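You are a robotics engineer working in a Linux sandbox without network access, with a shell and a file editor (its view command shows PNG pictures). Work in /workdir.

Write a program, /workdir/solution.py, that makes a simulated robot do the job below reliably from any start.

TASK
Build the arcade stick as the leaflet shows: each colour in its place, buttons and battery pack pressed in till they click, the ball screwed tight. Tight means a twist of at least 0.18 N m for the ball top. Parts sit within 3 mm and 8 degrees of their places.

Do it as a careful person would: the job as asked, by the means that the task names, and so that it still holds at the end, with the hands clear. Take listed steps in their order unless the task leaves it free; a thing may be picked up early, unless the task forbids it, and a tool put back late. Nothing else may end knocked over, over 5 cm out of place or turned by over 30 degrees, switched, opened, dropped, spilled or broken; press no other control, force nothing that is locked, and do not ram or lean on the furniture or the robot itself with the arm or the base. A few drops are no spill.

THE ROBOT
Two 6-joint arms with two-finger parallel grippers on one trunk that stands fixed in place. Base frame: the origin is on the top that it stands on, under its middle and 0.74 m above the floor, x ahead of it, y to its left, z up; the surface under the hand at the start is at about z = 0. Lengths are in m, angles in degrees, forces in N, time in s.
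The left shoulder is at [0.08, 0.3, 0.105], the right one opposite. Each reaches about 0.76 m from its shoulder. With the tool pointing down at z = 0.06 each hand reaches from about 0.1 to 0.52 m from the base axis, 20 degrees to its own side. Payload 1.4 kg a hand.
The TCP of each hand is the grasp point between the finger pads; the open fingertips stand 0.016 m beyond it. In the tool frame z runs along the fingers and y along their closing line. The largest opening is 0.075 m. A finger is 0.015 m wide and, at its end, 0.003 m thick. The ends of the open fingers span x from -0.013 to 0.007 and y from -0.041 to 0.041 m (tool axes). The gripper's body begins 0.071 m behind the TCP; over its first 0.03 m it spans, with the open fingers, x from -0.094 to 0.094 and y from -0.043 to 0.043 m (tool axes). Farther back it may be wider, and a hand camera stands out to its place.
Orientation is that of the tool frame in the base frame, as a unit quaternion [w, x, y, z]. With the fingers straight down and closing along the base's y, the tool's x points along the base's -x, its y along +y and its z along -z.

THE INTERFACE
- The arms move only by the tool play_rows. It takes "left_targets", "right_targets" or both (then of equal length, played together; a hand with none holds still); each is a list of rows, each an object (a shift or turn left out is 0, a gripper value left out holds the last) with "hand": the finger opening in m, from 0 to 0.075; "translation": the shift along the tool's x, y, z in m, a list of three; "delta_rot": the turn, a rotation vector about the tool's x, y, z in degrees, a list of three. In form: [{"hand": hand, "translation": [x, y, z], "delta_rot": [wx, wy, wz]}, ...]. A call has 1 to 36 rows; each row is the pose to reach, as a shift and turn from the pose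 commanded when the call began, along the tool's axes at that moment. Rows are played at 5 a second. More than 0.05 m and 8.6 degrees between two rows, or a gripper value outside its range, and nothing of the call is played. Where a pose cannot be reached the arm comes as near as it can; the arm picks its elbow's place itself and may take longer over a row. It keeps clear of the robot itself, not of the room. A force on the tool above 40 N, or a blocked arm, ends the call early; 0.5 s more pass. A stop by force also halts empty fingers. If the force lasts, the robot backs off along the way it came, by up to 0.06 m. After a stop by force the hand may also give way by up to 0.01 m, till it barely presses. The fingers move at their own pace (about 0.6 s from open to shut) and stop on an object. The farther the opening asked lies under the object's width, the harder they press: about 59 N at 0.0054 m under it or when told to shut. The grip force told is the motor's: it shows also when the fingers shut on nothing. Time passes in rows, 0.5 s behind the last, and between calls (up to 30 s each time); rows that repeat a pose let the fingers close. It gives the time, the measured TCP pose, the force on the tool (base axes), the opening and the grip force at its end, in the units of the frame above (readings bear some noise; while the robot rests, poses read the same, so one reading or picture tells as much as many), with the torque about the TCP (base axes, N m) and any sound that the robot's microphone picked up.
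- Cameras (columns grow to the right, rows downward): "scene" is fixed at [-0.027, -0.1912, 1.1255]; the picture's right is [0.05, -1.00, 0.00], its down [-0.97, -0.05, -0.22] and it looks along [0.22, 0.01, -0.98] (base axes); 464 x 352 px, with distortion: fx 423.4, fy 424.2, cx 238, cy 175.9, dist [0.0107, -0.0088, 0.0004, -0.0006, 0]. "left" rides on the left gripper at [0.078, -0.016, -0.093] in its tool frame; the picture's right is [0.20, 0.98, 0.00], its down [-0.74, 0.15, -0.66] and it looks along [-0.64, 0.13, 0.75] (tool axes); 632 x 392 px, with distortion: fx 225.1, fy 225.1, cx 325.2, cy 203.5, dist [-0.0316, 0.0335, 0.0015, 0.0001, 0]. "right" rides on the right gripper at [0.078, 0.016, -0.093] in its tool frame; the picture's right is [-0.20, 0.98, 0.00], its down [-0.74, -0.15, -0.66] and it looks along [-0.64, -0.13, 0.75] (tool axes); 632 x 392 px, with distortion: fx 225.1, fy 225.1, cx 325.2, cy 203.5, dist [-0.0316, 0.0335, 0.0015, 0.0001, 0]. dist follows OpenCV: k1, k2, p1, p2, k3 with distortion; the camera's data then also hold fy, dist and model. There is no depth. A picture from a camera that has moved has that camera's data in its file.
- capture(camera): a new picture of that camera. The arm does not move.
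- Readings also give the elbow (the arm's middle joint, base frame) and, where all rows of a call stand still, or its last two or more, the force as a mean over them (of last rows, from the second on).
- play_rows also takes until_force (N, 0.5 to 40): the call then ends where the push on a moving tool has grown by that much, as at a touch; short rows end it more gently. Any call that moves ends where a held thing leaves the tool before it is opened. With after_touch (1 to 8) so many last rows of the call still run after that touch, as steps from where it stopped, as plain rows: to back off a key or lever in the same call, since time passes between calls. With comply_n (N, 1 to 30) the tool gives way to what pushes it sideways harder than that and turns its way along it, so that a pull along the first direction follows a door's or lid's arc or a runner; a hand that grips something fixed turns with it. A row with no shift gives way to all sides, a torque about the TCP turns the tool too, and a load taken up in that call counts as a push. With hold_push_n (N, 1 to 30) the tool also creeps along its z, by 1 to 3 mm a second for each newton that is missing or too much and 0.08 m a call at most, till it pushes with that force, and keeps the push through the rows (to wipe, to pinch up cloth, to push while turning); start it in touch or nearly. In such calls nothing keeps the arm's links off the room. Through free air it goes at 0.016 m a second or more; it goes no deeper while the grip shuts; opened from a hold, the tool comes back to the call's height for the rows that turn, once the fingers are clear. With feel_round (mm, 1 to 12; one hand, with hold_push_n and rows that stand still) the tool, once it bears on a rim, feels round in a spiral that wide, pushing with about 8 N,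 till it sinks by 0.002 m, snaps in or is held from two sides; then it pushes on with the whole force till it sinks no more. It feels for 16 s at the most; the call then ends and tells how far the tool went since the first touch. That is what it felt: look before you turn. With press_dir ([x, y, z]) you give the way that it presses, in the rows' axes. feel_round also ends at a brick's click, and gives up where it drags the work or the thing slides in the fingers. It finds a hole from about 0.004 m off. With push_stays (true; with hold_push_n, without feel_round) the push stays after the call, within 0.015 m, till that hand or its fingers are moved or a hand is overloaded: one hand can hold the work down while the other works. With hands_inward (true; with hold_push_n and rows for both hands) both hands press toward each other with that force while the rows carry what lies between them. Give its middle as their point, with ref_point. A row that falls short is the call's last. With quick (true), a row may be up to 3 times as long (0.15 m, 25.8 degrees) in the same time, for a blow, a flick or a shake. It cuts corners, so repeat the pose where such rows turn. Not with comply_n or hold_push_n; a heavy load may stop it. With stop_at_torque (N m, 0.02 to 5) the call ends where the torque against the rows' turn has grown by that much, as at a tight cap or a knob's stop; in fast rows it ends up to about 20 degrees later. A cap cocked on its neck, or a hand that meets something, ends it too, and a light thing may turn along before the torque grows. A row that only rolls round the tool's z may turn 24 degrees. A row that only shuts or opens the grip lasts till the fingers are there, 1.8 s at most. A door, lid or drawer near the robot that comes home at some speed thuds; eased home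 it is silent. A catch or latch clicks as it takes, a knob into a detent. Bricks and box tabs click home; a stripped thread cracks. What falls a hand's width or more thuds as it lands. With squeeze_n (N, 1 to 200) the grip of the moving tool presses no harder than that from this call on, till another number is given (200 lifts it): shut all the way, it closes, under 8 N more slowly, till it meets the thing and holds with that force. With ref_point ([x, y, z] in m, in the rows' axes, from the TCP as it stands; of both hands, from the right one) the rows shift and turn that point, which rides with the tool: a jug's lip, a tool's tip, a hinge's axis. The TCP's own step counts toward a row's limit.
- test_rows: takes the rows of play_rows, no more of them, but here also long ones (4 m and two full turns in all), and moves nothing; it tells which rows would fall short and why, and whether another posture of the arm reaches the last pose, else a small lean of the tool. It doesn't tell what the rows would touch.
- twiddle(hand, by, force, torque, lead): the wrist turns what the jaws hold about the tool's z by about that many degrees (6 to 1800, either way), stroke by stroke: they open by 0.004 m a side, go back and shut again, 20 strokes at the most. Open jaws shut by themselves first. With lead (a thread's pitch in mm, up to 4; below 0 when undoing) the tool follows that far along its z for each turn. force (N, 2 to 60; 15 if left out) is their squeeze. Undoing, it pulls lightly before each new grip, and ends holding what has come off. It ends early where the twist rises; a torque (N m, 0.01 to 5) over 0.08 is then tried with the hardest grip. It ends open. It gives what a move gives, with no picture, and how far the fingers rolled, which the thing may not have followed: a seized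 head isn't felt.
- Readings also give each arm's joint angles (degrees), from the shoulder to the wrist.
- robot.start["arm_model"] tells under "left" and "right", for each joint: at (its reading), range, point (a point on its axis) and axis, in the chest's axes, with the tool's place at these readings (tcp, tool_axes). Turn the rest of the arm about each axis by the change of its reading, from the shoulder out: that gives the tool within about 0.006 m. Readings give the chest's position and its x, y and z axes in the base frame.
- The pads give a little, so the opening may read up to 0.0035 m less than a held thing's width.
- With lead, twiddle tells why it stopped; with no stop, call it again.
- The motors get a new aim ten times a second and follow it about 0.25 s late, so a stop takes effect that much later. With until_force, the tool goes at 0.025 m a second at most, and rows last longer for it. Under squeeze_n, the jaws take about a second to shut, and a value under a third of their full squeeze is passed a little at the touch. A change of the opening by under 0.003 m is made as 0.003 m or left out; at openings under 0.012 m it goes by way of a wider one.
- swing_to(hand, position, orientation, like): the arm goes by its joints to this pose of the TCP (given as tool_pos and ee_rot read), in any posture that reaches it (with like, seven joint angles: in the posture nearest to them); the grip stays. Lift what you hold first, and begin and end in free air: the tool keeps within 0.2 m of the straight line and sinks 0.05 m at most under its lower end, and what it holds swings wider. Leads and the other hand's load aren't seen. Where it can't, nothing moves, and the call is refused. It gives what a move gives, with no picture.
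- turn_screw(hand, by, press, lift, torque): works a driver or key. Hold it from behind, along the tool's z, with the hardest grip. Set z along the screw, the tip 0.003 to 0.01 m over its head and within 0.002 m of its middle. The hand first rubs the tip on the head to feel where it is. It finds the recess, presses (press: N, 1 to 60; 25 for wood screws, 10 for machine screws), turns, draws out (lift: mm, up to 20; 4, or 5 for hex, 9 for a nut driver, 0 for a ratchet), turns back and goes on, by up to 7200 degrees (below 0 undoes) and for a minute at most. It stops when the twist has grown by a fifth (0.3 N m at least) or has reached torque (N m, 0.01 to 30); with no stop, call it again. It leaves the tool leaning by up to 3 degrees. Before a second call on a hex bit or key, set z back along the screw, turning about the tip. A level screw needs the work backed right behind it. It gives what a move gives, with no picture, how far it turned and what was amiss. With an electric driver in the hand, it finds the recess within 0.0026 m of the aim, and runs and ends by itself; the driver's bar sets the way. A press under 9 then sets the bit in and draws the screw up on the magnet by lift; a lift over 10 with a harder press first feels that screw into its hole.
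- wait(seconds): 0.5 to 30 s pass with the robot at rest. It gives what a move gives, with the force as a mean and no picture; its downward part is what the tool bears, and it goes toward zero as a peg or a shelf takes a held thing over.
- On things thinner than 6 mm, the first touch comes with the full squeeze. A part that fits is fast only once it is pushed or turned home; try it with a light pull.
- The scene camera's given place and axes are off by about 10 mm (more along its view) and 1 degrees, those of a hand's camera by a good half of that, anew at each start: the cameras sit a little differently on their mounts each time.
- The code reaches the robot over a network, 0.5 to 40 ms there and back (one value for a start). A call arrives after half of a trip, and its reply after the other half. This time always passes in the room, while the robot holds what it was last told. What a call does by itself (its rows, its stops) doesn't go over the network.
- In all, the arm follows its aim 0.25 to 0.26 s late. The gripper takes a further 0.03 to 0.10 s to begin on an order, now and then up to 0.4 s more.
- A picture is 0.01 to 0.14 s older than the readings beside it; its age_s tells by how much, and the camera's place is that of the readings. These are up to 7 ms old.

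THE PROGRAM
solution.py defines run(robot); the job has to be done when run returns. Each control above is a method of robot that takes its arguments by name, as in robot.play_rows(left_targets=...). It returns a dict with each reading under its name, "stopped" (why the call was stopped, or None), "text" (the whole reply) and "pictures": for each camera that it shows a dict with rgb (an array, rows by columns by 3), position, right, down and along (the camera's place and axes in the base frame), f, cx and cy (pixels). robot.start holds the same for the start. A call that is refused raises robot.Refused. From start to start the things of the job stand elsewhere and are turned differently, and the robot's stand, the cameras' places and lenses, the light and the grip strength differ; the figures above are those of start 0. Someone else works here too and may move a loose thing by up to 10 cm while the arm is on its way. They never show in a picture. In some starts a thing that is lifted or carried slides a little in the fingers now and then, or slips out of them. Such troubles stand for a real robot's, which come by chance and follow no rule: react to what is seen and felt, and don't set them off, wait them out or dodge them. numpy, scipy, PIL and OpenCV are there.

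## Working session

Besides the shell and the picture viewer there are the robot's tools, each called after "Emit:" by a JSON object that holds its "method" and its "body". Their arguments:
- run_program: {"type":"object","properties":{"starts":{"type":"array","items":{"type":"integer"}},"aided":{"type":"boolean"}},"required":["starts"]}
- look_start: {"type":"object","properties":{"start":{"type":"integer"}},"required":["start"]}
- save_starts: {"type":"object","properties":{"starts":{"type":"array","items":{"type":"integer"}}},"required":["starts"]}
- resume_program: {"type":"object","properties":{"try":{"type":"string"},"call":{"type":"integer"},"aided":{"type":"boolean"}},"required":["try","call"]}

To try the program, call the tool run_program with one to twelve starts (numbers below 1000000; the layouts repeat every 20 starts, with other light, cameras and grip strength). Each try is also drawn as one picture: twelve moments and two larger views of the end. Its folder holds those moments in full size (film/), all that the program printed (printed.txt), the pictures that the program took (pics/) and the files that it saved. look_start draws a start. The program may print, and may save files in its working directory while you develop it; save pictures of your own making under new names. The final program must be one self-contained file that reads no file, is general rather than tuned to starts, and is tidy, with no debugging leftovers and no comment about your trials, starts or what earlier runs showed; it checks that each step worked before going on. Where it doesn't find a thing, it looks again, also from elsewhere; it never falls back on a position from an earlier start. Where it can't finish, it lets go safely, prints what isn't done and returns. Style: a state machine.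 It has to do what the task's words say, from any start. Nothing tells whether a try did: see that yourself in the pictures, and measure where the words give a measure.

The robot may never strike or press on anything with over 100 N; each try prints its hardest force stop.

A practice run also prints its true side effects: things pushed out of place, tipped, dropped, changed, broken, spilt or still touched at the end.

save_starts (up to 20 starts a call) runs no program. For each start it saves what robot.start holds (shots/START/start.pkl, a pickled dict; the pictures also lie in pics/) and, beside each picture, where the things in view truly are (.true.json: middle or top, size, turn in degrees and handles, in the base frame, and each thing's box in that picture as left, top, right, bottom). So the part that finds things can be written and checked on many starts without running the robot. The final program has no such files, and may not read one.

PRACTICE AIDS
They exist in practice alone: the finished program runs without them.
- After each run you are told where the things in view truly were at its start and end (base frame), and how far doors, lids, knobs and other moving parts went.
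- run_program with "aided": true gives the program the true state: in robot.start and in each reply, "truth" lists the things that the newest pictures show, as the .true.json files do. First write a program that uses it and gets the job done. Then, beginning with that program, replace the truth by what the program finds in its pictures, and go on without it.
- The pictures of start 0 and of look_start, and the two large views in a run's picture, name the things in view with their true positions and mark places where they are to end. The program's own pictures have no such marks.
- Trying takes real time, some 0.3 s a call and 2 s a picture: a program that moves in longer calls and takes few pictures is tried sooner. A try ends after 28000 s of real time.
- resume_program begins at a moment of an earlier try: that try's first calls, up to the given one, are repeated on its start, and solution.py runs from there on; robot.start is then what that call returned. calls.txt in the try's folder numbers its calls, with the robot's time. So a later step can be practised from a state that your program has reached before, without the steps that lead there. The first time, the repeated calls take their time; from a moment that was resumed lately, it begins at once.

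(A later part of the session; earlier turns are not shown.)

```bash
cd /workdir && ls && cat mk.sh && wc -l src/*.py && cat src/s1.py src/s2.py
```

```text
S.py
ba1.pkl
ba1.py
ba2.py
base.py
cal.pkl
case.pkl
casefits.pkl
chk.py
cs.py
cv.py
dims.py
dl.py
drops.py
ds.py
e.py
e1.py
e2.py
e3.py
e4.py
ed.py
ev.py
fails.py
fr.py
fric.py
heat.py
held.pkl
heldset.py
hv.py
ins.py
lay.py
mk.sh
pics
pics.py
plans.sh
runs
sc.py
seg.sh
selfc.pkl
selfc.py
selfc2.py
selfc3.py
selfc4.py
selfc5.py
selfx.pkl
shots
show.py
side.py
snap.py
solution.py
src
src_021
start0
t.py
t1.py
t2.py
t3.py
t4.pkl
t4.py
t5.py
t79.py
t_scene.py
table.pkl
trk.py
tset.py
tune.py
tune1.txt
tune2.txt
v
vis0.py
wall.py
#!/bin/bash
# usage: mk.sh [extra files...]  -> S.py (library) and solution.py (with harness)
cd /workdir; cat src/s[0-9].py > S.py; [ -f src/tmp.py ] && cat src/tmp.py >> S.py
cat S.py "$@" src/dev.py > solution.py; python -c "import solution"
    49 src/dev.py
   131 src/s1.py
   213 src/s2.py
   492 src/s3.py
   272 src/s4.py
    88 src/s5.py
   231 src/s6.py
   149 src/s7.py
   549 src/s8.py
    30 src/x1.py
    16 src/x2.py
    75 src/x3.py
    16 src/x4.py
     8 src/x5.py
    21 src/x6.py
    12 src/x7.py
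    16 src/x8.py
     6 src/x9.py
  2374 total
"""Builds the arcade stick: buttons, battery pack, dust cover, sleeve and ball top.

Lengths are in metres, angles in degrees, poses are 4 x 4 matrices in the base frame.
"""
import collections
import contextlib
import functools
import itertools
from dataclasses import dataclass, field

import cv2
import numpy as np
from scipy import ndimage
from scipy.optimize import least_squares
from scipy.spatial import ConvexHull
from scipy.spatial.transform import Rotation

MM = 0.001


# ---------------------------------------------------------------- geometry

def shift(x=0.0, y=0.0, z=0.0):
    pose = np.eye(4)
    pose[:3, 3] = x, y, z
    return pose


def turn(axis, degrees):
    i, j = {"x": (1, 2), "y": (2, 0), "z": (0, 1)}[axis]
    pose = np.eye(4)
    pose[i, i] = pose[j, j] = np.cos(np.radians(degrees))
    pose[j, i] = np.sin(np.radians(degrees))
    pose[i, j] = -pose[j, i]
    return pose


def inv(pose):
    return np.linalg.inv(pose)


def carry(pose, points):
    return points @ pose[:3, :3].T + pose[:3, 3]


def from_step(step):
    """Pose from a shift and a rotation vector."""
    pose = shift(*step[:3])
    pose[:3, :3] = cv2.Rodrigues(np.radians(np.asarray(step[3:], float)))[0]
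    return pose


def to_step(pose):
    return np.r_[pose[:3, 3], Rotation.from_matrix(pose[:3, :3]).as_rotvec(degrees=True)]


def yaw_of(pose):
    return np.degrees(np.arctan2(pose[1, 0], pose[0, 0]))


def tilt_of(pose):
    return np.degrees(np.arccos(np.clip(pose[2, 2], -1, 1)))


def level(pose, height):
    """A pose stood upright at a height."""
    return shift(*pose[:2, 3], height) @ turn("z", yaw_of(pose))


def wrap(degrees, period=360):
    return (degrees + period / 2) % period - period / 2


def apart(a, b):
    """Level distance between two poses."""
    return np.hypot(*(a[:2, 3] - b[:2, 3]))


DOWN = turn("y", 180)
SIDES = {"left": -1, "right": 1}
UPPER_ARM, FOREARM, WRIST, ELBOW_CRANK = 0.264, 0.2523, 0.074, 13.77
FLANGE_TO_TCP = shift(0.044, 0, 0.1663)
JOINT_LOW = np.array([-148, -88, 20, -87, 2, -117])
JOINT_HIGH = np.array([173, 118, 175, 87, 178, 117])


def foot(side):
    return shift(0.06, -0.3 * side, 0.105)


def links(side, q):
    """Frames of the shoulder, the elbow, the two wrist joints and the TCP."""
    shoulder = foot(side) @ turn("z", side * q[0]) @ shift(0.02) @ turn("y", q[1])
    elbow = shoulder @ shift(z=UPPER_ARM) @ turn("y", q[2] - ELBOW_CRANK)
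    wrist = elbow @ shift(z=FOREARM) @ turn("y", q[3] + ELBOW_CRANK)
    flange = wrist @ shift(z=WRIST) @ turn("x", side * (q[4] - 90)) @ turn("z", side * q[5])
    return shoulder, elbow, wrist, flange, flange @ FLANGE_TO_TCP


def forward(side, q):
    return links(side, q)[-1]


def stance_of(side, tool):
    """A TCP pose as the flange's place, its pitch, and its lean and roll in the wrist."""
    flange = tool @ inv(FLANGE_TO_TCP)
    x, y = flange[:2, 3] - foot(side)[:2, 3]
    m = turn("z", -np.degrees(np.arctan2(y, x))) @ flange
    angles = np.degrees([np.arctan2(m[0, 2], m[2, 2]) % (2 * np.pi), -np.arcsin(m[1, 2]), np.arctan2(m[1, 0], m[1, 1])])
    return np.r_[flange[:3, 3], angles]


def joints_at(side, stance):
    """Joint angles for a stance; beyond its reach the elbow comes out past its range."""
    x, y, z = stance[:3] - foot(side)[:3, 3]
    pitch, lean, roll = stance[3:]
    out, up = np.hypot(x, y) - 0.02 - WRIST * np.sin(np.radians(pitch)), z - WRIST * np.cos(np.radians(pitch))
    bend = np.arccos(np.clip((out ** 2 + up ** 2 - UPPER_ARM ** 2 - FOREARM ** 2) / (2 * UPPER_ARM * FOREARM), -1, 1))
    lift = np.degrees(np.arctan2(out, up) - np.arctan2(FOREARM * np.sin(bend), UPPER_ARM + FOREARM * np.cos(bend)))
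    elbow = np.degrees(bend) + ELBOW_CRANK
    return np.array([side * np.degrees(np.arctan2(y, x)), lift, elbow, pitch - lift - elbow, 90 + side * lean, side * roll])


def inverse(side, tool):
    return joints_at(side, stance_of(side, tool))


def joint_room(q):
    """Degrees left to the nearest end of a joint's range."""
    return min((q - JOINT_LOW).min(), (JOINT_HIGH - q).min())


# ---------------------------------------------------------------- the kit and the gripper

def lathe(*profile, sides=40):
    """Corners of a convex turned body, from (radius, height) pairs in mm."""
    angle = np.linspace(0, 2 * np.pi, sides, endpoint=False)
    return np.vstack([np.c_[r * np.cos(angle), r * np.sin(angle), np.full(sides, z)] for r, z in profile]) * MM


def slab(length, width, corner, *heights):
    """Corners of a box with rounded upright edges, from sizes in mm."""
    rim = lathe((corner, 0), sides=24) @ turn("z", 7.5)[:3, :3].T
    rim[:, :2] += np.sign(rim[:, :2]) * (np.array([length, width]) / 2 - corner) * MM
    return np.vstack([rim + [0, 0, z * MM] for z in heights])


ROUND = 10   # the step in which a round part's yaws are tried


@dataclass(frozen=True, eq=False)
class Kind:
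    """Shape of a part and how to hold it; its frame is at the middle of its underside."""
    pieces: tuple       # convex pieces
    width: float        # between the jaws
    waist: float        # height at which the pads bear on it
    tips: float         # height of the fingertips on it
    sunk: float = 0.0   # depth of its underside below the panel when it is home
    creases: tuple = ()   # rings along which its surface bends or ends
    symmetry: int = ROUND   # the turn after which it looks the same
    tumble: float = 0.0     # the turn about its y by which it has fallen over

    def corners(self):
        return np.vstack(self.pieces)

    @property
    def height(self):
        return self.corners[:, 2].max()

    @property
    def radius(self):
        return np.hypot(*self.corners[:, :2].T).max()

    def faces(self):
        return [np.unique(ConvexHull(piece).equations.round(6), axis=0) for piece in self.pieces]

    def hides(self, points, eye):
        """Which points on its surface the part hides from an eye."""
        hidden = np.zeros(len(points), bool)
        for faces in self.faces:
            slopes = (eye - points) @ faces[:, :3].T + 1e-12
            crossings = -(points @ faces[:, :3].T + faces[:, 3] + 0.25 * MM) / slopes
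            hidden |= np.where(slopes < 0, crossings, 0).max(1) < np.where(slopes > 0, crossings, np.inf).min(1)
        return hidden

    def grasp(self, tilt=0, lean=0):
        """Pose of the tool in the part's frame; it closes along the part's y, tilts about it and leans about its x."""
        tool = shift(z=self.waist) @ turn("x", lean) @ turn("y", tilt) @ DOWN @ shift(x=MM)
        slant = self.width / 2 * abs(tool[2, 1])
        return tool @ shift(z=(max(self.tips - slant, slant) - tip_height(tool)) / tool[2, 2])

    def turned(self, pose):
        """The poses in which the part looks the same."""
        return [pose @ turn("z", yaw) for yaw in range(0, 360, self.symmetry)]

    def resting(self, rotation):
        """Pose of the part when it is turned about its waist and touches the table."""
        pose = rotation @ shift(z=-self.waist)
        return shift(z=-carry(pose, self.corners)[:, 2].min()) @ pose

    def toppled(self, tumble, symmetry, yaw=0):
        """The shape that the part has when it has fallen over."""
        pose = self.resting(turn("y", tumble) @ turn("z", yaw))
        pieces, creases = (tuple(carry(pose, points) for points in group) for group in (self.pieces, self.creases))
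        waist = carry(pose, np.array([0, 0, self.waist]))[2]
        return Kind(pieces, np.ptp(np.vstack(pieces)[:, 1]), waist, max(waist - 8 * MM, MM), 0, creases, symmetry, tumble)

    def righted(self, grasp):
        """A grasp with the part turned as nearly upright as the hand's body allows above the table."""
        points = hand_points(round(self.width + BERTH, 3))
        grasps = [self.resting(turn("y", angle - self.tumble)) @ grasp for angle in sorted(range(-60, 181, 3), key=abs)]
        return next((tool for tool in grasps if tool[2, 2] < 0 and carry(tool, points[points[:, 2] < -0.03])[:, 2].min() > 7 * MM), grasp)


def button(r):
    pieces = (lathe((r - 4.4, 0), (r - 2.6, 2.3), (r - 2.6, 15)),
              lathe((r - 1.7, 14.5), (r, 16), (r, 17), (r - 1.2, 18.8)),
              lathe((r - 4.7, 18), (r - 4.7, 26), (0.7 * (r - 4.7), 27.6), (0.3 * (r - 4.7), 28.5)))
    return Kind(pieces, 2 * r * MM, 17 * MM, 10 * MM, 14.8 * MM, (lathe((r - 4.7, 26)), lathe((r - 1.2, 18.8)), lathe((r - 4.4, 0))))


def ring(r, height, bevel, waist, tips, sunk):
    creases = [lathe(corner) for corner in ((5, 0), (5, height), (r - 0.2, 0.7), (r - 0.2, height - 0.7))]
    body = lathe((r - bevel, 0), (r, bevel), (r, height - bevel), (r - bevel, height))
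    return Kind((body,), 2 * r * MM, waist * MM, tips * MM, sunk * MM, tuple(creases))


BIG_BUTTON, SMALL_BUTTON = button(17), button(14)
COVER, SLEEVE = ring(18, 8, 0.3, 5, 1, 0), ring(8.6, 22, 0.7, 12, 5, -8)
PACK = Kind((np.vstack([slab(52.5, 28.5, 4, 0), slab(54.5, 30.5, 4, 2, 20)]), np.vstack([slab(62, 36, 4, 19.5, 29.3), slab(58.5, 32.5, 4, 32)])),
            36 * MM, 25 * MM, 16 * MM, 20 * MM, (slab(58.5, 32.5, 4, 32), slab(62, 36, 4, 29.3), slab(52.5, 28.5, 4, 0)), 180)
BALL = Kind((lathe(*[(17.2 * np.cos(a), 13.5 + 17.2 * np.sin(a)) for a in np.radians(np.arange(-50, 90, 10))]),),
            35 * MM, 13.5 * MM, 4 * MM, -35 * MM)
TOPPLED = {kind: (kind.toppled(78, 360), kind.toppled(117, 360), kind.toppled(180, ROUND)) for kind in (BIG_BUTTON, SMALL_BUTTON)}
TOPPLED.update({PACK: (PACK.toppled(81, 360, 90), PACK.toppled(180, 180, 90)), SLEEVE: (SLEEVE.toppled(90, 180),)})

# The case's frame is at the middle of its panel, x to the player's right.
PANEL_HEIGHT, PANEL_THICKNESS = 46 * MM, 3 * MM
PANEL = slab(300, 180, 14, 0)
CASE_BODY = slab(304, 184, 14, 0, -PANEL_HEIGHT / MM)
SHAFT = (-95, -22)
SHAFT_LENGTH, SHAFT_SHOULDER = 42 * MM, 31 * MM
SHAFT_BODY = lathe((4.5, 0), (4.5, SHAFT_LENGTH / MM), sides=16) + np.r_[SHAFT, 0] * MM

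# The leaflet's steps: name, kind, colour and place on the panel in mm.
LEAFLET = (
    ("red button", BIG_BUTTON, "red", (-12, 4)),
    ("yellow button", BIG_BUTTON, "yellow", (32, 14)),
    ("green button", BIG_BUTTON, "green", (76, 14)),
    ("blue button", BIG_BUTTON, "blue", (120, 8)),
    ("orange button", BIG_BUTTON, "orange", (-12, -42)),
    ("white button", BIG_BUTTON, "white", (32, -32)),
    ("purple button", BIG_BUTTON, "purple", (76, -32)),
    ("pink button", BIG_BUTTON, "pink", (120, -38)),
    ("battery pack", PACK, "teal", (-75, 56)),
    ("select button", SMALL_BUTTON, "black", (62, 63)),
    ("start button", SMALL_BUTTON, "black", (108, 63)),
    ("dust cover", COVER, "white", SHAFT),
    ("sleeve", SLEEVE, "grey", SHAFT),
    ("ball top", BALL, "red", SHAFT),
)
HOLES = {BIG_BUTTON: lathe((15, 0), sides=24), SMALL_BUTTON: lathe((12, 0), sides=20), PACK: slab(57, 31, 0.5, 0)}


class Part:
    """One of the kit's parts and where it belongs."""

    def __init__(self, name, kind, colour, place):
        self.name, self.kind, self.colour = name, kind, colour
        self.home = shift(place[0] * MM, place[1] * MM, -kind.sunk)
        self.entry = self.home @ shift(z=kind.sunk + (0 if kind in HOLES else SHAFT_LENGTH))
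        self.shapes = (kind,) + TOPPLED.get(kind, ())
        self.placed = self.done = False   # in its place; and pressed or screwed home as well
        self.failures, self.abandoned = 0, False
        self.shunned = []                 # poses of the tool at which something went wrong with it


# Depths below the panel or the shaft's top at which a part that is being lowered is checked; at the last it is let go.
STAGES = {BIG_BUTTON: (8,), SMALL_BUTTON: (8,), PACK: (7, 13), COVER: (7, 18, 38), SLEEVE: (7, 18, 31), BALL: (7,)}
# Heights above its home at which a part may come to rest on the shaft.
CATCHES = {COVER: (SHAFT_SHOULDER, 0), SLEEVE: (SHAFT_SHOULDER + SLEEVE.sunk, 0), BALL: (3 * MM,)}

BERTH = 14 * MM      # by which the fingers open wider than a part to take it
WIDE_BERTH = 20 * MM   # if it is only roughly known
RELEASE = 8 * MM     # and to let it go

# One finger in the tool frame, y counted from its pad.
TIP = 16 * MM
FINGER = np.array([[7, 0, 16], [7, 2.35, 16], [7.75, 6.92, -11.5], [8.36, 18.4, -40],
                   [-5.15, -0.1, 16], [-41.3, 1.6, -25], [-5.15, 2.35, 16]]) * MM
FINGER_ROOT = np.array([[8, 0, -11.5], [8, 7, -11.5], [-29, 0, -11.5], [-29, 7, -11.5],
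                        [10, -1, -58], [10, 26, -48], [10, 26, -58], [-75, 0, -62], [-75, 26, -62]]) * MM
PALM = np.array(list(itertools.product((-94, -8), (-58, 58), (-62, -130)))) * MM
CAMERA = np.array(list(itertools.product((55, 100), (-42, 42), (-78, -130)))) * MM
FOOT_PLATE, FOOT_SWEEP = slab(72, 200, 4, 0), lathe((70, 0))
WRIST_MOTOR = np.array(list(itertools.product((-115, -80, -45), (-38, 0, 38), (WRIST / MM + 35,)))) * MM


def tip_height(tool):
    """Height of the lowest corner of the fingertips."""
    return carry(tool, FINGER[[0, 4]])[:, 2].min()


def with_tips_at(tool, height):
    return shift(z=height - tip_height(tool)) @ tool


@functools.lru_cache
def hand_points(opening):
    """Points on the underside of the hand, in the tool frame."""
    points = []
    for z, back, thick in ((16, -13, 3), (2, -20, 5), (-12, -32, 7), (-26, -45, 13), (-40, -60, 19), (-50, -75, 26)):
        across = np.linspace(back, 8, 2 + (8 - back) // 18)
        points += itertools.product(across, [sign * (opening / MM / 2 + y) for sign in (-1, 1) for y in (0, thick)], [z])
    points += itertools.product(np.linspace(-96, -8, 5), np.linspace(-52, 52, 5), [-62])
    points += itertools.product(np.linspace(30, 98, 4), np.linspace(-32, 32, 3), [-71])
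    return np.array(points) * MM


@functools.lru_cache
def hand_balls(side, opening):
    """Balls that fill the gripper and its camera: middles in the tool frame, and radii."""
    pad = opening / MM / 2
    half = ((-1, pad, 10, 7), (2, pad + 7, -25, 8), (0, pad + 12, -47, 12), (-30, pad + 8, -25, 8), (-50, pad + 9, -44, 12),
            (-4, 37, -64, 16), (-39, 35, -69, 18), (-76, 30, -65, 22))
    camera = [(40, 6 * side, -100, 8), (82, 19 * side, -94, 16), (81, 19 * side, -116, 21)]
    return np.array([(x, sign * y, z, r) for x, y, z, r in half for sign in (-1, 1)] + camera) * MM


def fingers(opening):
    """Convex pieces of both fingers in the tool frame."""
    point = np.vstack([FINGER[[0, 1, 4, 6]], FINGER_ROOT[:4]])
    return [(piece + [0, opening / 2, 0]) * [1, sign, 1] for piece in (point, FINGER_ROOT) for sign in (-1, 1)]


def camera_mount(side):
    """Nominal pose of a hand's camera in its tool frame."""
    axes = np.array([[-0.2 * side, 0.98, 0], [-0.7395, -0.151 * side, -0.656], [-0.643, -0.1325 * side, 0.754]])
    pose = shift(0.0776, 0.016 * side, -0.0938)
    pose[:3, :3] = Rotation.from_matrix(axes.T).as_matrix()
    return pose
```

```bash
cd /workdir && cat src/s4.py
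```

```text
# ---------------------------------------------------------------- the arms

PLAY = np.array([0.18, 0.6, 0.5, 0.48, 0.34, 0.3])   # how far friction makes each joint trail its aim
READY = np.array([0, -10, 108, 80, 90, 0.0])
FOLDED = np.array([0, -45, 108, 77, 90, 0.0])
FORWARD = np.array([0, 18, 70, 84, 90, 0.0])
RAISED = np.array([0, -20, 50, 40, 90, 0.0])
TRAVEL_HEIGHT = 0.145 + FLANGE_TO_TCP[2, 3]          # of the flange: what the hand holds clears the shaft
WIDE_OPEN = 75 * MM


class Interrupted(Exception):
    """The robot ended a move early."""


class Arm:
    """One arm. Its joint readings plus the calibrated offsets give the true pose of the tool."""

    def __init__(self, robot, name):
        self.robot, self.name, self.side = robot, name, SIDES[name]
        self.mount = self.sighted_mount = camera_mount(self.side)
        self.base, self.offsets = np.eye(4), np.zeros(6)
        self.wood = self.lens = None
        self.calibrated = self.heard_snap = False
        self.outlooks = []          # joint readings from which it has looked at the case
        self.elbow_room = 0.06      # how far the elbow may swing out sideways
        self.read(robot.start)
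        self.aim, self.heading = self.q, np.zeros(6)

    def read(self, reply):
        pose = shift(*reply[self.name + "_tool_pos"])
        pose[:3, :3] = Rotation.from_quat(np.roll(reply[self.name + "_ee_rot"], -1)).as_matrix()
        self.q, self.opening = inverse(self.side, pose), reply[self.name + "_opening"]
        self.push, self.twist = reply[self.name + "_ft_force"][2], reply[self.name + "_wrist_torque"][2]
        self.heard_snap |= "snap" in reply["text"].partition("heard")[2]
        return reply

    def tool_at(self, q):
        return self.base @ forward(self.side, q + self.offsets)

    def joints_for(self, tool):
        return inverse(self.side, inv(self.base) @ tool) - self.offsets

    def calibrate(self, sightings):
        """Fits the arm's errors to pairs of joint readings and true camera poses; returns the worst miss."""
        def misses(x):
            skew = from_step(np.r_[0, 0, 0, x[9:]]) @ self.sighted_mount
            return np.array([to_step(inv(camera) @ shift(*x[:3]) @ forward(self.side, q + x[3:9]) @ skew) for q, camera in sightings])

        usual = np.array([0.025, 0.025, 0.008, 1.5, 1, 1, 3, 2, 3, 0.5, 0.5, 0.3])
        x = usual * least_squares(lambda z: np.r_[(misses(z * usual) / ([MM] * 3 + [0.25] * 3)).ravel(), z], np.zeros(12), loss="soft_l1", f_scale=2).x
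        worst = np.linalg.norm(misses(x)[:, :3], axis=1).max()
        self.base, self.offsets, self.mount = shift(*x[:3]), x[3:9], from_step(np.r_[0, 0, 0, x[9:]]) @ self.sighted_mount
        return worst

    @property
    def tool(self):
        return self.tool_at(self.q)

    @property
    def foot(self):
        """Pose of the arm's foot, as the hand finds it when it is near."""
        return shift(*(self.tool_at(READY) - forward(self.side, READY))[:3, 3]) @ foot(self.side)

    def rows(self, path, **extra):
        back = inv(forward(self.side, self.aim))
        steps = [to_step(back @ forward(self.side, q)) for q in path]
        for before, step in zip(steps, steps[1:]):
            if np.linalg.norm(step[3:] - before[3:]) > 180:
                step[3:] *= 1 - 360 / np.linalg.norm(step[3:])
        return {self.name + "_targets": [dict(translation=step[:3].tolist(), delta_rot=step[3:].tolist(), **extra) for step in steps]}

    def anchor(self):
        """Sets the aim to where the arm is, after a call that has moved the aim by itself."""
        pose = forward(self.side, self.q)
        self.aim, self.heading = self.q, np.zeros(6)
        try:
            self.read(self.robot.swing_to(hand=self.name, position=pose[:3, 3].tolist(), like=np.insert(self.q, 2, 0).tolist(),
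                                          orientation=np.roll(Rotation.from_matrix(pose[:3, :3]).as_quat(), 1).tolist()))
        except self.robot.Refused:
            pass

    def play(self, aims, hand=None, **options):
        """Plays joint aims."""
        spaced = []
        for before, aim in zip([self.aim] + aims, aims):
            step = to_step(inv(forward(self.side, before)) @ forward(self.side, aim))
            count = 1 + int(max(np.linalg.norm(step[:3]) / 0.042, np.linalg.norm(step[3:]) / 7.5))
            spaced += list(np.linspace(before, aim, count + 1)[1:])
        for chunk in np.array_split(np.array(spaced), 1 + (len(spaced) - 1) // 36):
            rows = self.rows(chunk) if hand is None else self.rows(chunk, hand=float(min(hand, WIDE_OPEN)))
            reply = self.read(self.robot.play_rows(**rows, **options))
            self.aim = chunk[-1]
            if reply["stopped"] or "short by" in reply["text"]:
                self.anchor()
                raise Interrupted(reply["stopped"] or "a row fell short")

    def follow(self, path, hand=None, **options):
        """Goes through joint readings, each joint's aim leading by what friction holds it back."""
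        slack = PLAY * np.where(self.heading == 0, 1, 2.5)
        lead, last, aims = np.clip(self.aim - self.q, -slack, slack), self.q, []
        for q in path:
            moving = np.abs(q - last) > np.where((q - last) * self.heading > 0, 0.03, 0.09)
            way = np.where(moving, np.sign(q - last), self.heading)
            lead = np.where(moving & ((way != self.heading) | (lead * way < 0.4 * PLAY)), way * PLAY, lead)
            last, self.heading = np.where(moving, q, last), way
            aims.append(np.clip(last + lead, JOINT_LOW, JOINT_HIGH))
        self.play(aims + aims[-1:], hand, **options)

    def line(self, tool, pace=0.012):
        """Joint readings along the straight way to a pose."""
        start = self.tool
        step = to_step(inv(start) @ tool)
        count = 1 + int(max(np.linalg.norm(step[:3]) / pace, np.linalg.norm(step[3:]) / 4))
        return [self.joints_for(start @ from_step(step * (i + 1) / count)) for i in range(count)]

    def glide(self, tool, pace=0.012):
        self.follow(self.line(tool, pace))

    def settle(self, tool, within=0.8 * MM, tries=7):
        """Goes to a pose in free air and corrects what friction leaves."""
        for attempt in range(tries):
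            error = self.tool[:3, 3] - tool[:3, 3]
            if np.hypot(*error[:2]) < within and abs(error[2]) < 1.3 * within and np.linalg.norm(to_step(inv(tool) @ self.tool)[3:]) < 1.2:
                return
            if attempt == 3 and np.linalg.norm(error) > 2.5 * MM:
                self.anchor()
            self.glide(tool)

    def touch(self, tool, beyond=8 * MM, pace=0.004):
        """Lowers the hand to a pose and aims past it, so that it rests lightly on what it meets."""
        self.glide(shift(z=-beyond) @ tool, pace)
        self.heading = np.zeros(6)

    def feel(self, tool, height, pace=0.004):
        """Lowers the hand till it rests on something, expected with the fingertips at a height; returns their height."""
        for _ in range(3):
            self.touch(with_tips_at(tool, height), pace=pace)
            if tip_height(self.tool) > height - 4 * MM:
                break
            height = tip_height(self.tool)
        return tip_height(self.tool)

    def force(self, motion):
        """Moves the aim of a hand that bears on something, by a motion in the base frame."""
        self.heading = np.zeros(6)
        start = self.tool_at(self.aim)
        step = to_step(inv(start) @ motion @ start)
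        self.play([self.joints_for(start @ from_step(step * share)) for share in (0.33, 0.67, 1, 1)])

    def rub(self, radius, bearing, ease):
        """Takes the aim of a hand that rests on something to and fro, in three directions from a bearing and eased upward."""
        middle = shift(z=ease) @ self.tool_at(self.aim)
        points = [turn("z", bearing + angle) @ shift(radius * share) for angle in (0, 60, 120) for share in (0.5, 1, 1, 0.5, 0, -0.5, -1, -1, -0.5, 0)]
        self.play([self.joints_for(shift(*point[:3, 3]) @ middle) for point in points] + [self.aim] * 3)

    def relax(self):
        """Takes the push off the hand without moving it."""
        self.heading = np.zeros(6)
        self.play([self.q] * 2)

    def rise(self, height):
        """Lifts the hand straight up, leaning it where the wrist's range ends."""
        start = self.tool
        self.follow([self.eased(shift(z=z) @ start) for z in np.linspace(0, height, 2 + int(abs(height) / 0.012))[1:]])

    def eased(self, tool):
        return self.eased_at(stance_of(self.side, inv(self.base) @ tool))

    def eased_at(self, stance):
        """Joint readings for a stance, the hand pitched forward as far as the wrist's range demands."""
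        for pitch in range(40):
            q = joints_at(self.side, stance - [0, 0, 0, pitch, 0, 0]) - self.offsets
            if q[3] < JOINT_HIGH[3] - 2 and q[2] > JOINT_LOW[2] + 8:
                break
        return q

    def grip(self, opening, **options):
        self.play([self.aim] * 2, opening, **options)

    def stance(self, q):
        return stance_of(self.side, forward(self.side, q + self.offsets))

    def above(self, stance):
        """A stance lifted to the height for travelling."""
        return np.r_[stance[:2], max(stance[2], TRAVEL_HEIGHT - self.base[2, 3]), min(stance[3], 180), stance[4:]]

    def way_to(self, q, via=None):
        """Joint readings for a trip: up, across round the arm's own foot and the mast, and down."""
        first, last = self.stance(self.q), self.stance(q)
        tops = [self.above(first), self.above(last)]
        if via is not None:
            tops[1:1] = [np.r_[via, top[2:]] for top in tops]
        stops, path = [first] + tops + [last], []
        for a, b in zip(stops, stops[1:]):
            length = max(np.linalg.norm(b[:3] - a[:3]) / 0.026, np.abs(b[3:] - a[3:]).max() / 5)
            for share in (1 - np.cos(np.linspace(0, np.pi, 3 + int(length))[1:])) / 2 if length > 0.05 else ():
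                stance = a + share * (b - a)
                for centre, berth in ((foot(self.side)[:2, 3], 0.2), (np.zeros(2), 0.17)):
                    ends = [min(berth, np.linalg.norm(end[:2] - centre)) for end in (a, b)]
                    away = stance[:2] - centre
                    stance[:2] = centre + away * max(1, (ends[0] + share * (ends[1] - ends[0])) / np.linalg.norm(away))
                path.append(self.eased_at(stance))
        return path + [q]

    def allows(self, q):
        """Whether joint readings are in range, keep the elbow from swinging out sideways and the arm off the mast."""
        _, elbow, _, flange, _ = links(self.side, q)
        start = foot(self.side)[:2, 3]
        way = flange[:2, 3] - start
        mast = np.linalg.norm(start + way * np.clip(-(start @ way) / (way @ way), 0, 1))
        return joint_room(q) > -0.5 and mast > 0.075 and (q[0] < 0 or self.side * (start[1] - elbow[1, 3]) < self.elbow_room)

    def crowding(self, q, opening):
        """A cost for bringing the hand near the feet, or near the arm's own shoulder and upper arm."""
        shoulder, *_, read = links(self.side, q)
        skewed = shift(*read[:3, 3] - self.tool_at(q)[:3, 3]) @ self.tool_at(q)
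        balls = hand_balls(self.side, round(opening, 3))
        middles, radii = np.vstack([carry(read, balls[:, :3]), carry(skewed, balls[:, :3])]), np.tile(balls[:, 3], 2)
        boxes = [(foot(side), (0, 0, -73), (20, 86, 14), 22) for side in SIDES.values()]
        boxes += [(shoulder, (0, 0, 0), (0, 0, 0), 44), (shoulder, (0, 0, 130), (15, 15, 130), 15), (foot(-self.side), (0, 0, 0), (0, 0, 300), 65)]
        gaps = [np.linalg.norm(np.maximum(np.abs(carry(inv(frame), middles) / MM - middle) - half, 0), axis=1) - rounding - radii / MM
                for frame, middle, half, rounding in boxes]
        return np.interp(np.min(gaps), (-40, 3, 8, 14, 25, 50), (1000, 120, 50, 14, 3, 0))

    def passes(self, path, strict=True):
        """Whether the robot finds a path in reach and clear of itself."""
        if strict and not all(self.allows(q) for q in path):
            return False
        path = path[::-1][::1 + len(path) // 30][::-1]
        try:
            return "fall short" not in self.robot.test_rows(**self.rows(path))["text"]
        except self.robot.Refused:
            return False

    def body(self, q):
        """Convex pieces round the links and the gripper."""
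        frames = self.base @ np.array(links(self.side, q + self.offsets))
        cube = np.array(list(itertools.product((-0.045, 0.045), repeat=3)))
        joints = [foot(self.side) @ shift(z=-0.06)] + list(frames[:-1])
        pieces = [np.vstack([carry(a, cube), carry(b, cube)]) for a, b in zip(joints, joints[1:])]
        return pieces + [carry(frames[-1], piece) for piece in fingers(self.opening) + [PALM, CAMERA]]

    def fold(self, q):
        if np.abs(self.q - q).max() > 3:
            self.follow(list(np.linspace(self.q, q, 9)[1:]))

    def underside(self, q, opening):
        """Points on the lower faces of the hand and of the wrist's motor at joint readings."""
        _, _, wrist, _, tool = links(self.side, q + self.offsets)
        return np.vstack([carry(self.base @ tool, hand_points(round(opening, 3))), carry(self.base @ wrist, WRIST_MOTOR)])

    def find_camera(self):
        """Finds where the camera sits on the hand from the look of the fingers; returns whether they were made out."""
        views = []
        for opening in (75, 55, 35, 15):
            self.grip(opening * MM)
            views.append((self.look(), self.opening))
        fit = fit_mount(self.side, views)
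        self.mount = self.sighted_mount = inv(fit.pose)
        self.lens = views[-1][0]
        hand = self.lens.covered([carry(fit.pose, piece) for piece in fingers(self.opening) + [PALM]])
        self.lens.hidden = cv2.dilate(np.pad(hand[1:-1, 1:-1], 1, constant_values=1), disc(20))
        return fit.share > 0.7

    def look(self):
        view = View(self.robot.capture(camera=self.name)["pictures"][self.name], self.wood)
        view.pose = self.tool @ self.mount
        view.hidden = view.covered([carry(inv(self.mount), piece) for piece in fingers(self.opening) + [PALM]], 2)
        return view
```

```bash
cd /workdir && cat src/s5.py src/s6.py
```

```text
# ---------------------------------------------------------------- the room

class Room:
    """A map of the table: for each cell, a height above which it has been seen to be free."""
    CELL, CORNER, SHAPE, TALL = 0.005, np.array([-0.2, -0.95]), (190, 380), 0.4

    def __init__(self):
        self.cells = np.moveaxis(np.indices(self.SHAPE), 0, 2) * self.CELL + self.CORNER
        self.heights = np.full(self.SHAPE, self.TALL, np.float32)

    def level(self, height):
        return np.dstack([self.cells, np.full(self.SHAPE, height)]).astype(np.float32)

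    def carve(self, view, free, farthest, lowest=0.0):
        """Lowers the map to the rays of the pixels that are marked as free."""
        free = cv2.erode(free.astype(np.uint8), disc(1))
        for height in np.arange(lowest, 0.17, 0.02):
            points = carry(inv(view.pose).astype(np.float32), self.level(height))
            near = (points[..., 2] > 0.03) & (np.linalg.norm(points, axis=2) < farthest) & (self.heights > height)
            self.heights[near] = np.where(sample(free, view.pixels(points[near]), 0), height, self.heights[near])

    def breadth(self, side):
        """How far the bare table has been seen to reach to a side."""
        reaches = np.where(self.heights == 0, -side * self.cells[..., 1], 0).max(1)
        return np.percentile(reaches[reaches > 0], 85)

    def tops(self):
        """The heights, with what stands free far ahead taken to lean back, as the leaflet does."""
        tall = cv2.morphologyEx((self.heights > 0.17).astype(np.uint8), cv2.MORPH_CLOSE, disc(2))
        table = self.heights == 0
        between = np.maximum.accumulate(table, 1) & np.maximum.accumulate(table[:, ::-1], 1)[:, ::-1]
        leaning = (tall > 0) & between & (self.cells[..., 0] > 0.3)
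        slope = np.minimum(0.02 + 2 * self.CELL * np.cumsum(leaning, 0), 0.28)
        return np.where(leaning, slope, self.heights).astype(np.float32)

    def stamp(self, heights, corners, height):
        """Sets the cells under a convex thing to its height."""
        hull = cv2.convexHull(((corners[:, :2] - self.CORNER) / self.CELL)[:, ::-1].astype(np.float32))
        cv2.fillConvexPoly(heights, np.round(hull * 16).astype(np.int32), float(height), shift=4)

    def at(self, heights, points):
        return sample(heights, ((points[..., :2] - self.CORNER) / self.CELL)[..., ::-1], self.TALL)


def find_case(view, room):
    """Rough pose of the case in the scene camera's view: a dark panel with wood round it."""
    dark = (view.rgb[..., 1] < 0.75) & (view.rgb[..., 2] > 1.3 * view.rgb[..., 1])
    evidence = np.where(view.colours["wood"], -1, np.where(dark, 1, -0.5)) * (view.hidden == 0)
    plan = sample(evidence.astype(np.float32), view.project(room.level(PANEL_HEIGHT)), 0)
    offsets = (np.moveaxis(np.indices((81, 81)), 0, 2) - 40) * room.CELL
    best = (-np.inf, None)
    for yaw in range(-180, 0, 3):
        beyond = (np.abs(offsets @ turn("z", yaw)[:2, :2]) - PANEL[:, :2].max(0)).max(2)
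        score = cv2.filter2D(plan, -1, (beyond < 0).astype(np.float32) - ((beyond >= 0) & (beyond < 0.025)))
        score[(room.cells[..., 0] < 0.12) | (room.cells[..., 0] > 0.5)] = -np.inf
        cell = np.unravel_index(score.argmax(), score.shape)
        if score[cell] > best[0]:
            best = score[cell], shift(*room.cells[cell], PANEL_HEIGHT) @ turn("z", yaw)
    return best[1]


class Clearance:
    """Tells how badly points of an arm crowd what stands on the table."""
    RINGS = ((-9, 3000), (-5, 1500), (-2, 1000), (1, 1000), (2, 200), (4, 30), (7, 4))   # cells of margin and their weight

    def __init__(self, room, heights):
        self.room, self.heights = room, heights
        self.walls = [(side, room.breadth(side)) for side in SIDES.values()]
        self.maps = [((cv2.dilate if cells > 0 else cv2.erode)(heights, disc(abs(cells))), weight) for cells, weight in self.RINGS]

    def free(self, points, radius):
        """Whether the table is bare within a radius of each point."""
        return self.room.at(cv2.dilate(self.heights, disc(round(radius / Room.CELL))), points) < 0.002

    def cost(self, points):
        """A cost for each set of points; above 1 they come within a centimetre of something."""
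        points = np.asarray(points)
        total = sum(np.interp((-side * points[..., 1]).max(1) - breadth, (-0.03, -0.008, 0.003, 0.2), (0, 6, 60, 2500)) for side, breadth in self.walls)
        for heights, weight in self.maps:
            tops = self.room.at(heights, points)
            depths = np.where(tops > 0.002, np.clip(tops + 0.004 - points[..., 2], 0, 0.012), 0)
            total += weight * (depths.max(1) + 0.1 * depths.sum(1))
        return total

    def of_arm(self, arm, path, opening):
        """The worst cost along a path of joint readings, the arm's own body included."""
        return self.cost([arm.underside(q, opening) for q in path]).max() + max(arm.crowding(q, opening) for q in path)


class Bench:
    """The arms and what is known of the table."""

    def __init__(self, robot):
        self.robot = robot
        self.arms = [Arm(robot, name) for name in SIDES]
        self.parts = [Part(*step) for step in LEAFLET]
        self.room = Room()
        self.case = self.scene = None
        self.things = []      # sightings of loose parts
        self.upset = set()    # colours of the parts that may have fallen over
        self.spots = self.room.level(0.015)[::4, ::4].reshape(-1, 3).astype(float)
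        self.interest = np.zeros(len(self.spots))
        self.busy = None      # the arm that isn't parked
        self.held = None      # the pose of a part in that arm's tool frame

    def see_case(self, picture):
        """Maps the bare table in a picture of the scene camera; returns the fit of the case in it."""
        view = self.scene = View(picture)
        view.hidden = self.shadow([(arm, arm.q) for arm in self.arms])
        self.room.carve(view, view.table(), 2)
        guesses = [find_case(view, self.room)] + [self.case] * (self.case is not None)
        fits = [fit_outline([(view, case_model(self.parts))], inv(view.pose) @ guess, [0.02, 0.02, 1e-4, 0.01, 0.01, 4], (8, 5, 3, 2)) for guess in guesses]
        fit = max(fits, key=lambda fit: fit.hits)
        print("overview", mm((view.pose @ fit.pose)[:2, 3]), round(yaw_of(view.pose @ fit.pose), 1), fit.hits, round(fit.share, 2))  #D
        if self.case is None or fit.beats(0.4):
            self.case = level(view.pose @ fit.pose, PANEL_HEIGHT)
        return fit

    def shadow(self, postures):
        """Mask of what arms at joint readings hide from the scene camera."""
        return self.scene.covered([carry(inv(self.scene.pose), piece) for arm, q in postures for piece in arm.body(q)], 2)

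    def overview(self):
        """Takes the arms out of the scene camera's way and finds the case; returns how far it has moved."""
        self.park()
        before = self.case
        around = self.spots[np.linalg.norm(self.spots - before[:3, 3], axis=1) < 0.3]
        pixels = self.scene.project(np.vstack([self.landmarks(), around[::8]]))
        choices = [list(zip(self.arms, pair)) for pair in itertools.product((FOLDED, READY, FORWARD), repeat=2)]
        for postures in sorted(choices, key=lambda choice: sample(self.shadow(choice), pixels, 0).sum() // 8)[:4]:
            for arm, q in postures:
                arm.fold(q)
            if self.see_case(self.robot.capture(camera="scene")["pictures"]["scene"]).beats(0.5):
                break
        return np.abs(carry(before, PANEL) - carry(self.case, PANEL)).max()

    def clearance(self, but=None, shaft=True):
        heights = self.room.tops()
        for arm, (corners, height) in itertools.product(self.arms, ((FOOT_SWEEP, 0), (FOOT_PLATE, 0.006))):
            self.room.stamp(heights, carry(arm.foot, corners), height)
        self.room.stamp(heights, carry(self.case, CASE_BODY), PANEL_HEIGHT)
        standing = [(thing.kind, thing.pose) for thing in self.things if thing is not but]
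        standing += [(part.kind, self.case @ part.home) for part in self.parts if part.placed and (shaft or part.kind in HOLES)]
        for kind, pose in standing:
            self.room.stamp(heights, carry(pose, kind.corners), pose[2, 3] + kind.height)
        if shaft:
            self.room.stamp(heights, carry(self.case, SHAFT_BODY), PANEL_HEIGHT + SHAFT_LENGTH)
        return Clearance(self.room, heights)

    def park(self):
        if self.busy:
            self.travel(self.busy, READY)
            self.busy.fold(FOLDED)
            self.busy = None

    def call_up(self, arm):
        """Gets an arm ready, the other one raised out of its way."""
        self.park()
        self.arms[arm is self.arms[0]].fold(RAISED)
        arm.fold(READY)
        arm.anchor()
        self.busy = arm

    def travel(self, arm, q, hand=None):
        """Takes an arm to joint readings by the clearest of a few ways, the other arm parked."""
        if self.busy is not arm:
            self.call_up(arm)
        clearance, opening = self.clearance(), max(arm.opening, hand or 0)
        azimuths = arm.side * np.array([arm.q[0], q[0], (arm.q[0] + q[0]) / 2, 0])
        vias = [None] + [(foot(arm.side) @ turn("z", azimuth) @ shift(0.26))[:2, 3] for azimuth in azimuths]
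        ways = [arm.way_to(q, via=via) for via in vias]
        costs = [clearance.of_arm(arm, way, opening) + 0.1 * len(way) for way in ways]
        for index in np.argsort(costs):
            if arm.passes(ways[index]):
                return arm.follow(ways[index], hand)
        raise Interrupted("no clear way")

    def vantages(self, arm):
        """Joint readings from which a hand's camera can look over the table."""
        stances = [np.r_[(foot(arm.side) @ turn("z", azimuth) @ shift(out))[:2, 3], TRAVEL_HEIGHT, 180, 0, roll]
                   for azimuth in range(-90, 76, 15) for out in (0.2, 0.28, 0.36, 0.42) for roll in range(-105, 106, 35)]
        joints = [arm.eased_at(stance) for stance in stances]
        joints = np.array([q for q in joints if joint_room(q) > 1 and arm.allows(q) and arm.tool_at(q)[0, 3] > 0.08])
        clear = self.clearance().cost([arm.underside(q, arm.opening) for q in joints]) < 0.1
        return np.vstack([joints[clear]] + [READY + [0, 0, 0, 0, 0, roll] for roll in range(-105, 106, 35)])

    def in_sight(self, arm, q, points):
        """How well the hand's camera would see each point from joint readings, from 0 to 1."""
        camera = arm.tool_at(q) @ arm.mount
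        local = carry(inv(camera), points)
        seen = sample(arm.lens.hidden, arm.lens.pixels(local), 1) == 0
        return (seen & ~self.behind_case(camera, points)) * np.clip((0.42 - np.linalg.norm(local, axis=1)) / 0.15, 0, 1)

    def on_case(self, points, margin=0.0):
        return (np.abs(carry(inv(self.case), points)[:, :2]) < PANEL[:, :2].max(0) + margin).all(1)

    def behind_case(self, camera, points, margin=0.0):
        share = (PANEL_HEIGHT - points[:, 2:]) / (camera[2, 3] - points[:, 2:])
        return (share[:, 0] > 0.01) & self.on_case(points + share * (camera[:3, 3] - points), margin)

    def landmarks(self):
        """Points on the panel's rim and at its holes."""
        return carry(self.case, np.vstack([loop(PANEL, 0.02, DARK)[:, 0]] + [[np.r_[part.home[:2, 3], 0]] * 3 for part in self.parts]))

    def visit(self, arm, vantages, gains):
        """Looks from the best of some vantages that the arm can get to."""
        for index in np.argsort(gains)[::-1][:6]:
            try:
                self.travel(arm, vantages[index], 15 * MM)
                return arm.look()
            except Interrupted:
                continue
        return None

    def view_case(self, arm):
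        """Looks at the case from a vantage unlike those already used."""
        vantages, landmarks = self.vantages(arm), self.landmarks()
        novelty = [np.prod([min(1, 0.2 + np.abs(q - other) @ [1, 1, 0, 0, 0, 0.6] / 70) for other in arm.outlooks[-5:]]) for q in vantages]
        view = self.visit(arm, vantages, np.array([self.in_sight(arm, q, landmarks).sum() for q in vantages]) * novelty)
        arm.outlooks.append(arm.q)
        return view

    def glance(self, arm):
        """Looks to both sides from where the hand waits, and roughly maps the air above the table."""
        views = []
        self.call_up(arm)
        for roll in (-70, 70):
            arm.fold(READY + [0, 0, 0, 0, 0, roll])
            views.append((arm.q, view := arm.look()))
            self.room.carve(view, view.table(), 0.5, lowest=0.08)
        return views

    def calibrate(self, arm):
        """Learns an arm's errors from views of the case; returns the views, or none if they disagree."""
        heights, arm.outlooks = self.room.heights.copy(), []
        glances, views, sightings = self.glance(arm), [], []
        while len(views) < 8 and len(sightings) < 4:
            view = self.view_case(arm)
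            if view is None:
                break
            views.append((arm.q, view))
            fit = fit_case(view, self.parts, self.case, wide=True)
            if fit.beats(0.67):
                view.pose = self.case @ inv(fit.pose)
                sightings.append((arm.q, view.pose))
                worst = arm.calibrate(sightings)
            self.room.carve(view, view.table(), 0.5, lowest=0.08)
        self.room.heights, views = heights, glances + views
        arm.calibrated = len(sightings) > 1 and worst < 5 * MM
        if not arm.calibrated:
            return []
        arm.wood = np.median([view.wood for _, view in views], axis=0)
        for q, view in views:
            view.pose = arm.tool_at(q) @ arm.mount
        return views

    def take_in(self, arm, q, view):
        """Brings the list of loose parts and the map up to date with a hand's view."""
        camera = inv(view.pose)
        self.things = [thing for thing in self.things if not is_gone(view, thing)]
        wanted = {(shape, part.colour) for part in self.parts for shape in part.shapes
                  if not part.placed and (shape is part.kind or part.colour in self.upset)}
        view.case = view.covered([carry(camera @ self.case, CASE_BODY)], 3) > 0
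        for rivals in detect(view, wanted):
            same = [thing for thing in self.things if is_same(thing, rivals[0], view)]
            if same:
                same[0].add(rivals)
            else:
                self.things.append(Thing(rivals))
        known = view.covered([carry(camera @ thing.pose, piece) for thing in self.things for piece in thing.kind.pieces], 7)
        self.room.carve(view, view.table() | ((known > 0) & (view.hidden == 0)), 0.5)
        self.interest *= 1 - 0.7 * self.in_sight(arm, q, self.spots)

    def wonder(self, near=None):
        """Marks where loose parts may lie: round a place, or anywhere within reach."""
        reach = np.min([np.linalg.norm(self.spots[:, :2] - foot(side)[:2, 3], axis=1) for side in SIDES.values()], axis=0)
        possible = (reach > 0.05) & (reach < 0.62) & (self.spots[:, 0] > 0) & ~self.on_case(self.spots)
        centre, spread = (self.case, 0.45) if near is None else (near, 0.12)
        distance = np.linalg.norm(self.spots[:, :2] - centre[:2, 3], axis=1)
        self.interest = possible * (0.03 + 1 / (1 + (distance / spread) ** 6))

    @property
    def workers(self):
        return [arm for arm in self.arms if arm.calibrated]

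    def explore(self):
        """Takes the view that shows most of what is of interest; returns whether there was one."""
        offers = []
        for arm in self.workers:
            vantages = self.vantages(arm)
            gains = np.array([self.in_sight(arm, q, self.spots) @ self.interest for q in vantages])
            offers.append((gains.max(initial=0) * (1.5 if arm is self.busy else 1), arm, vantages, gains))
        _, arm, vantages, gains = max(offers, key=lambda offer: offer[0])
        view = self.visit(arm, vantages, gains)
        if view is not None:
            self.take_in(arm, arm.q, view)
        return view is not None

    def find(self, part, likeness=0.999):
        """The thing that is most like a part, or None."""
        return max((thing for thing in self.things if thing.likeness(part) >= likeness),
                   key=lambda thing: (thing.likeness(part), thing.worth), default=None)

    def locate(self, view, kind, colour, place, span):
        """Pose of a loose part near a place in a hand's view, or None."""
        if self.behind_case(view.pose, place[None, :3, 3], kind.radius)[0]:
            view.hidden |= view.covered([carry(inv(view.pose) @ self.case, CASE_BODY)], 3)
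        return locate(view, kind, colour, place, span)

    def sight_case(self, view):
        """Corrects the pose of the case by a hand's view; returns whether it was made out."""
        for wide in (False, True):
            fit = fit_case(view, self.parts, self.case, wide)
            print("   case", mm(to_step(inv(self.case) @ view.pose @ fit.pose)), fit.hits, round(fit.share, 2))  #D
            if fit.beats(0.6 if wide else 0.54):
                self.case = view.pose @ fit.pose
                return True
        return False
```

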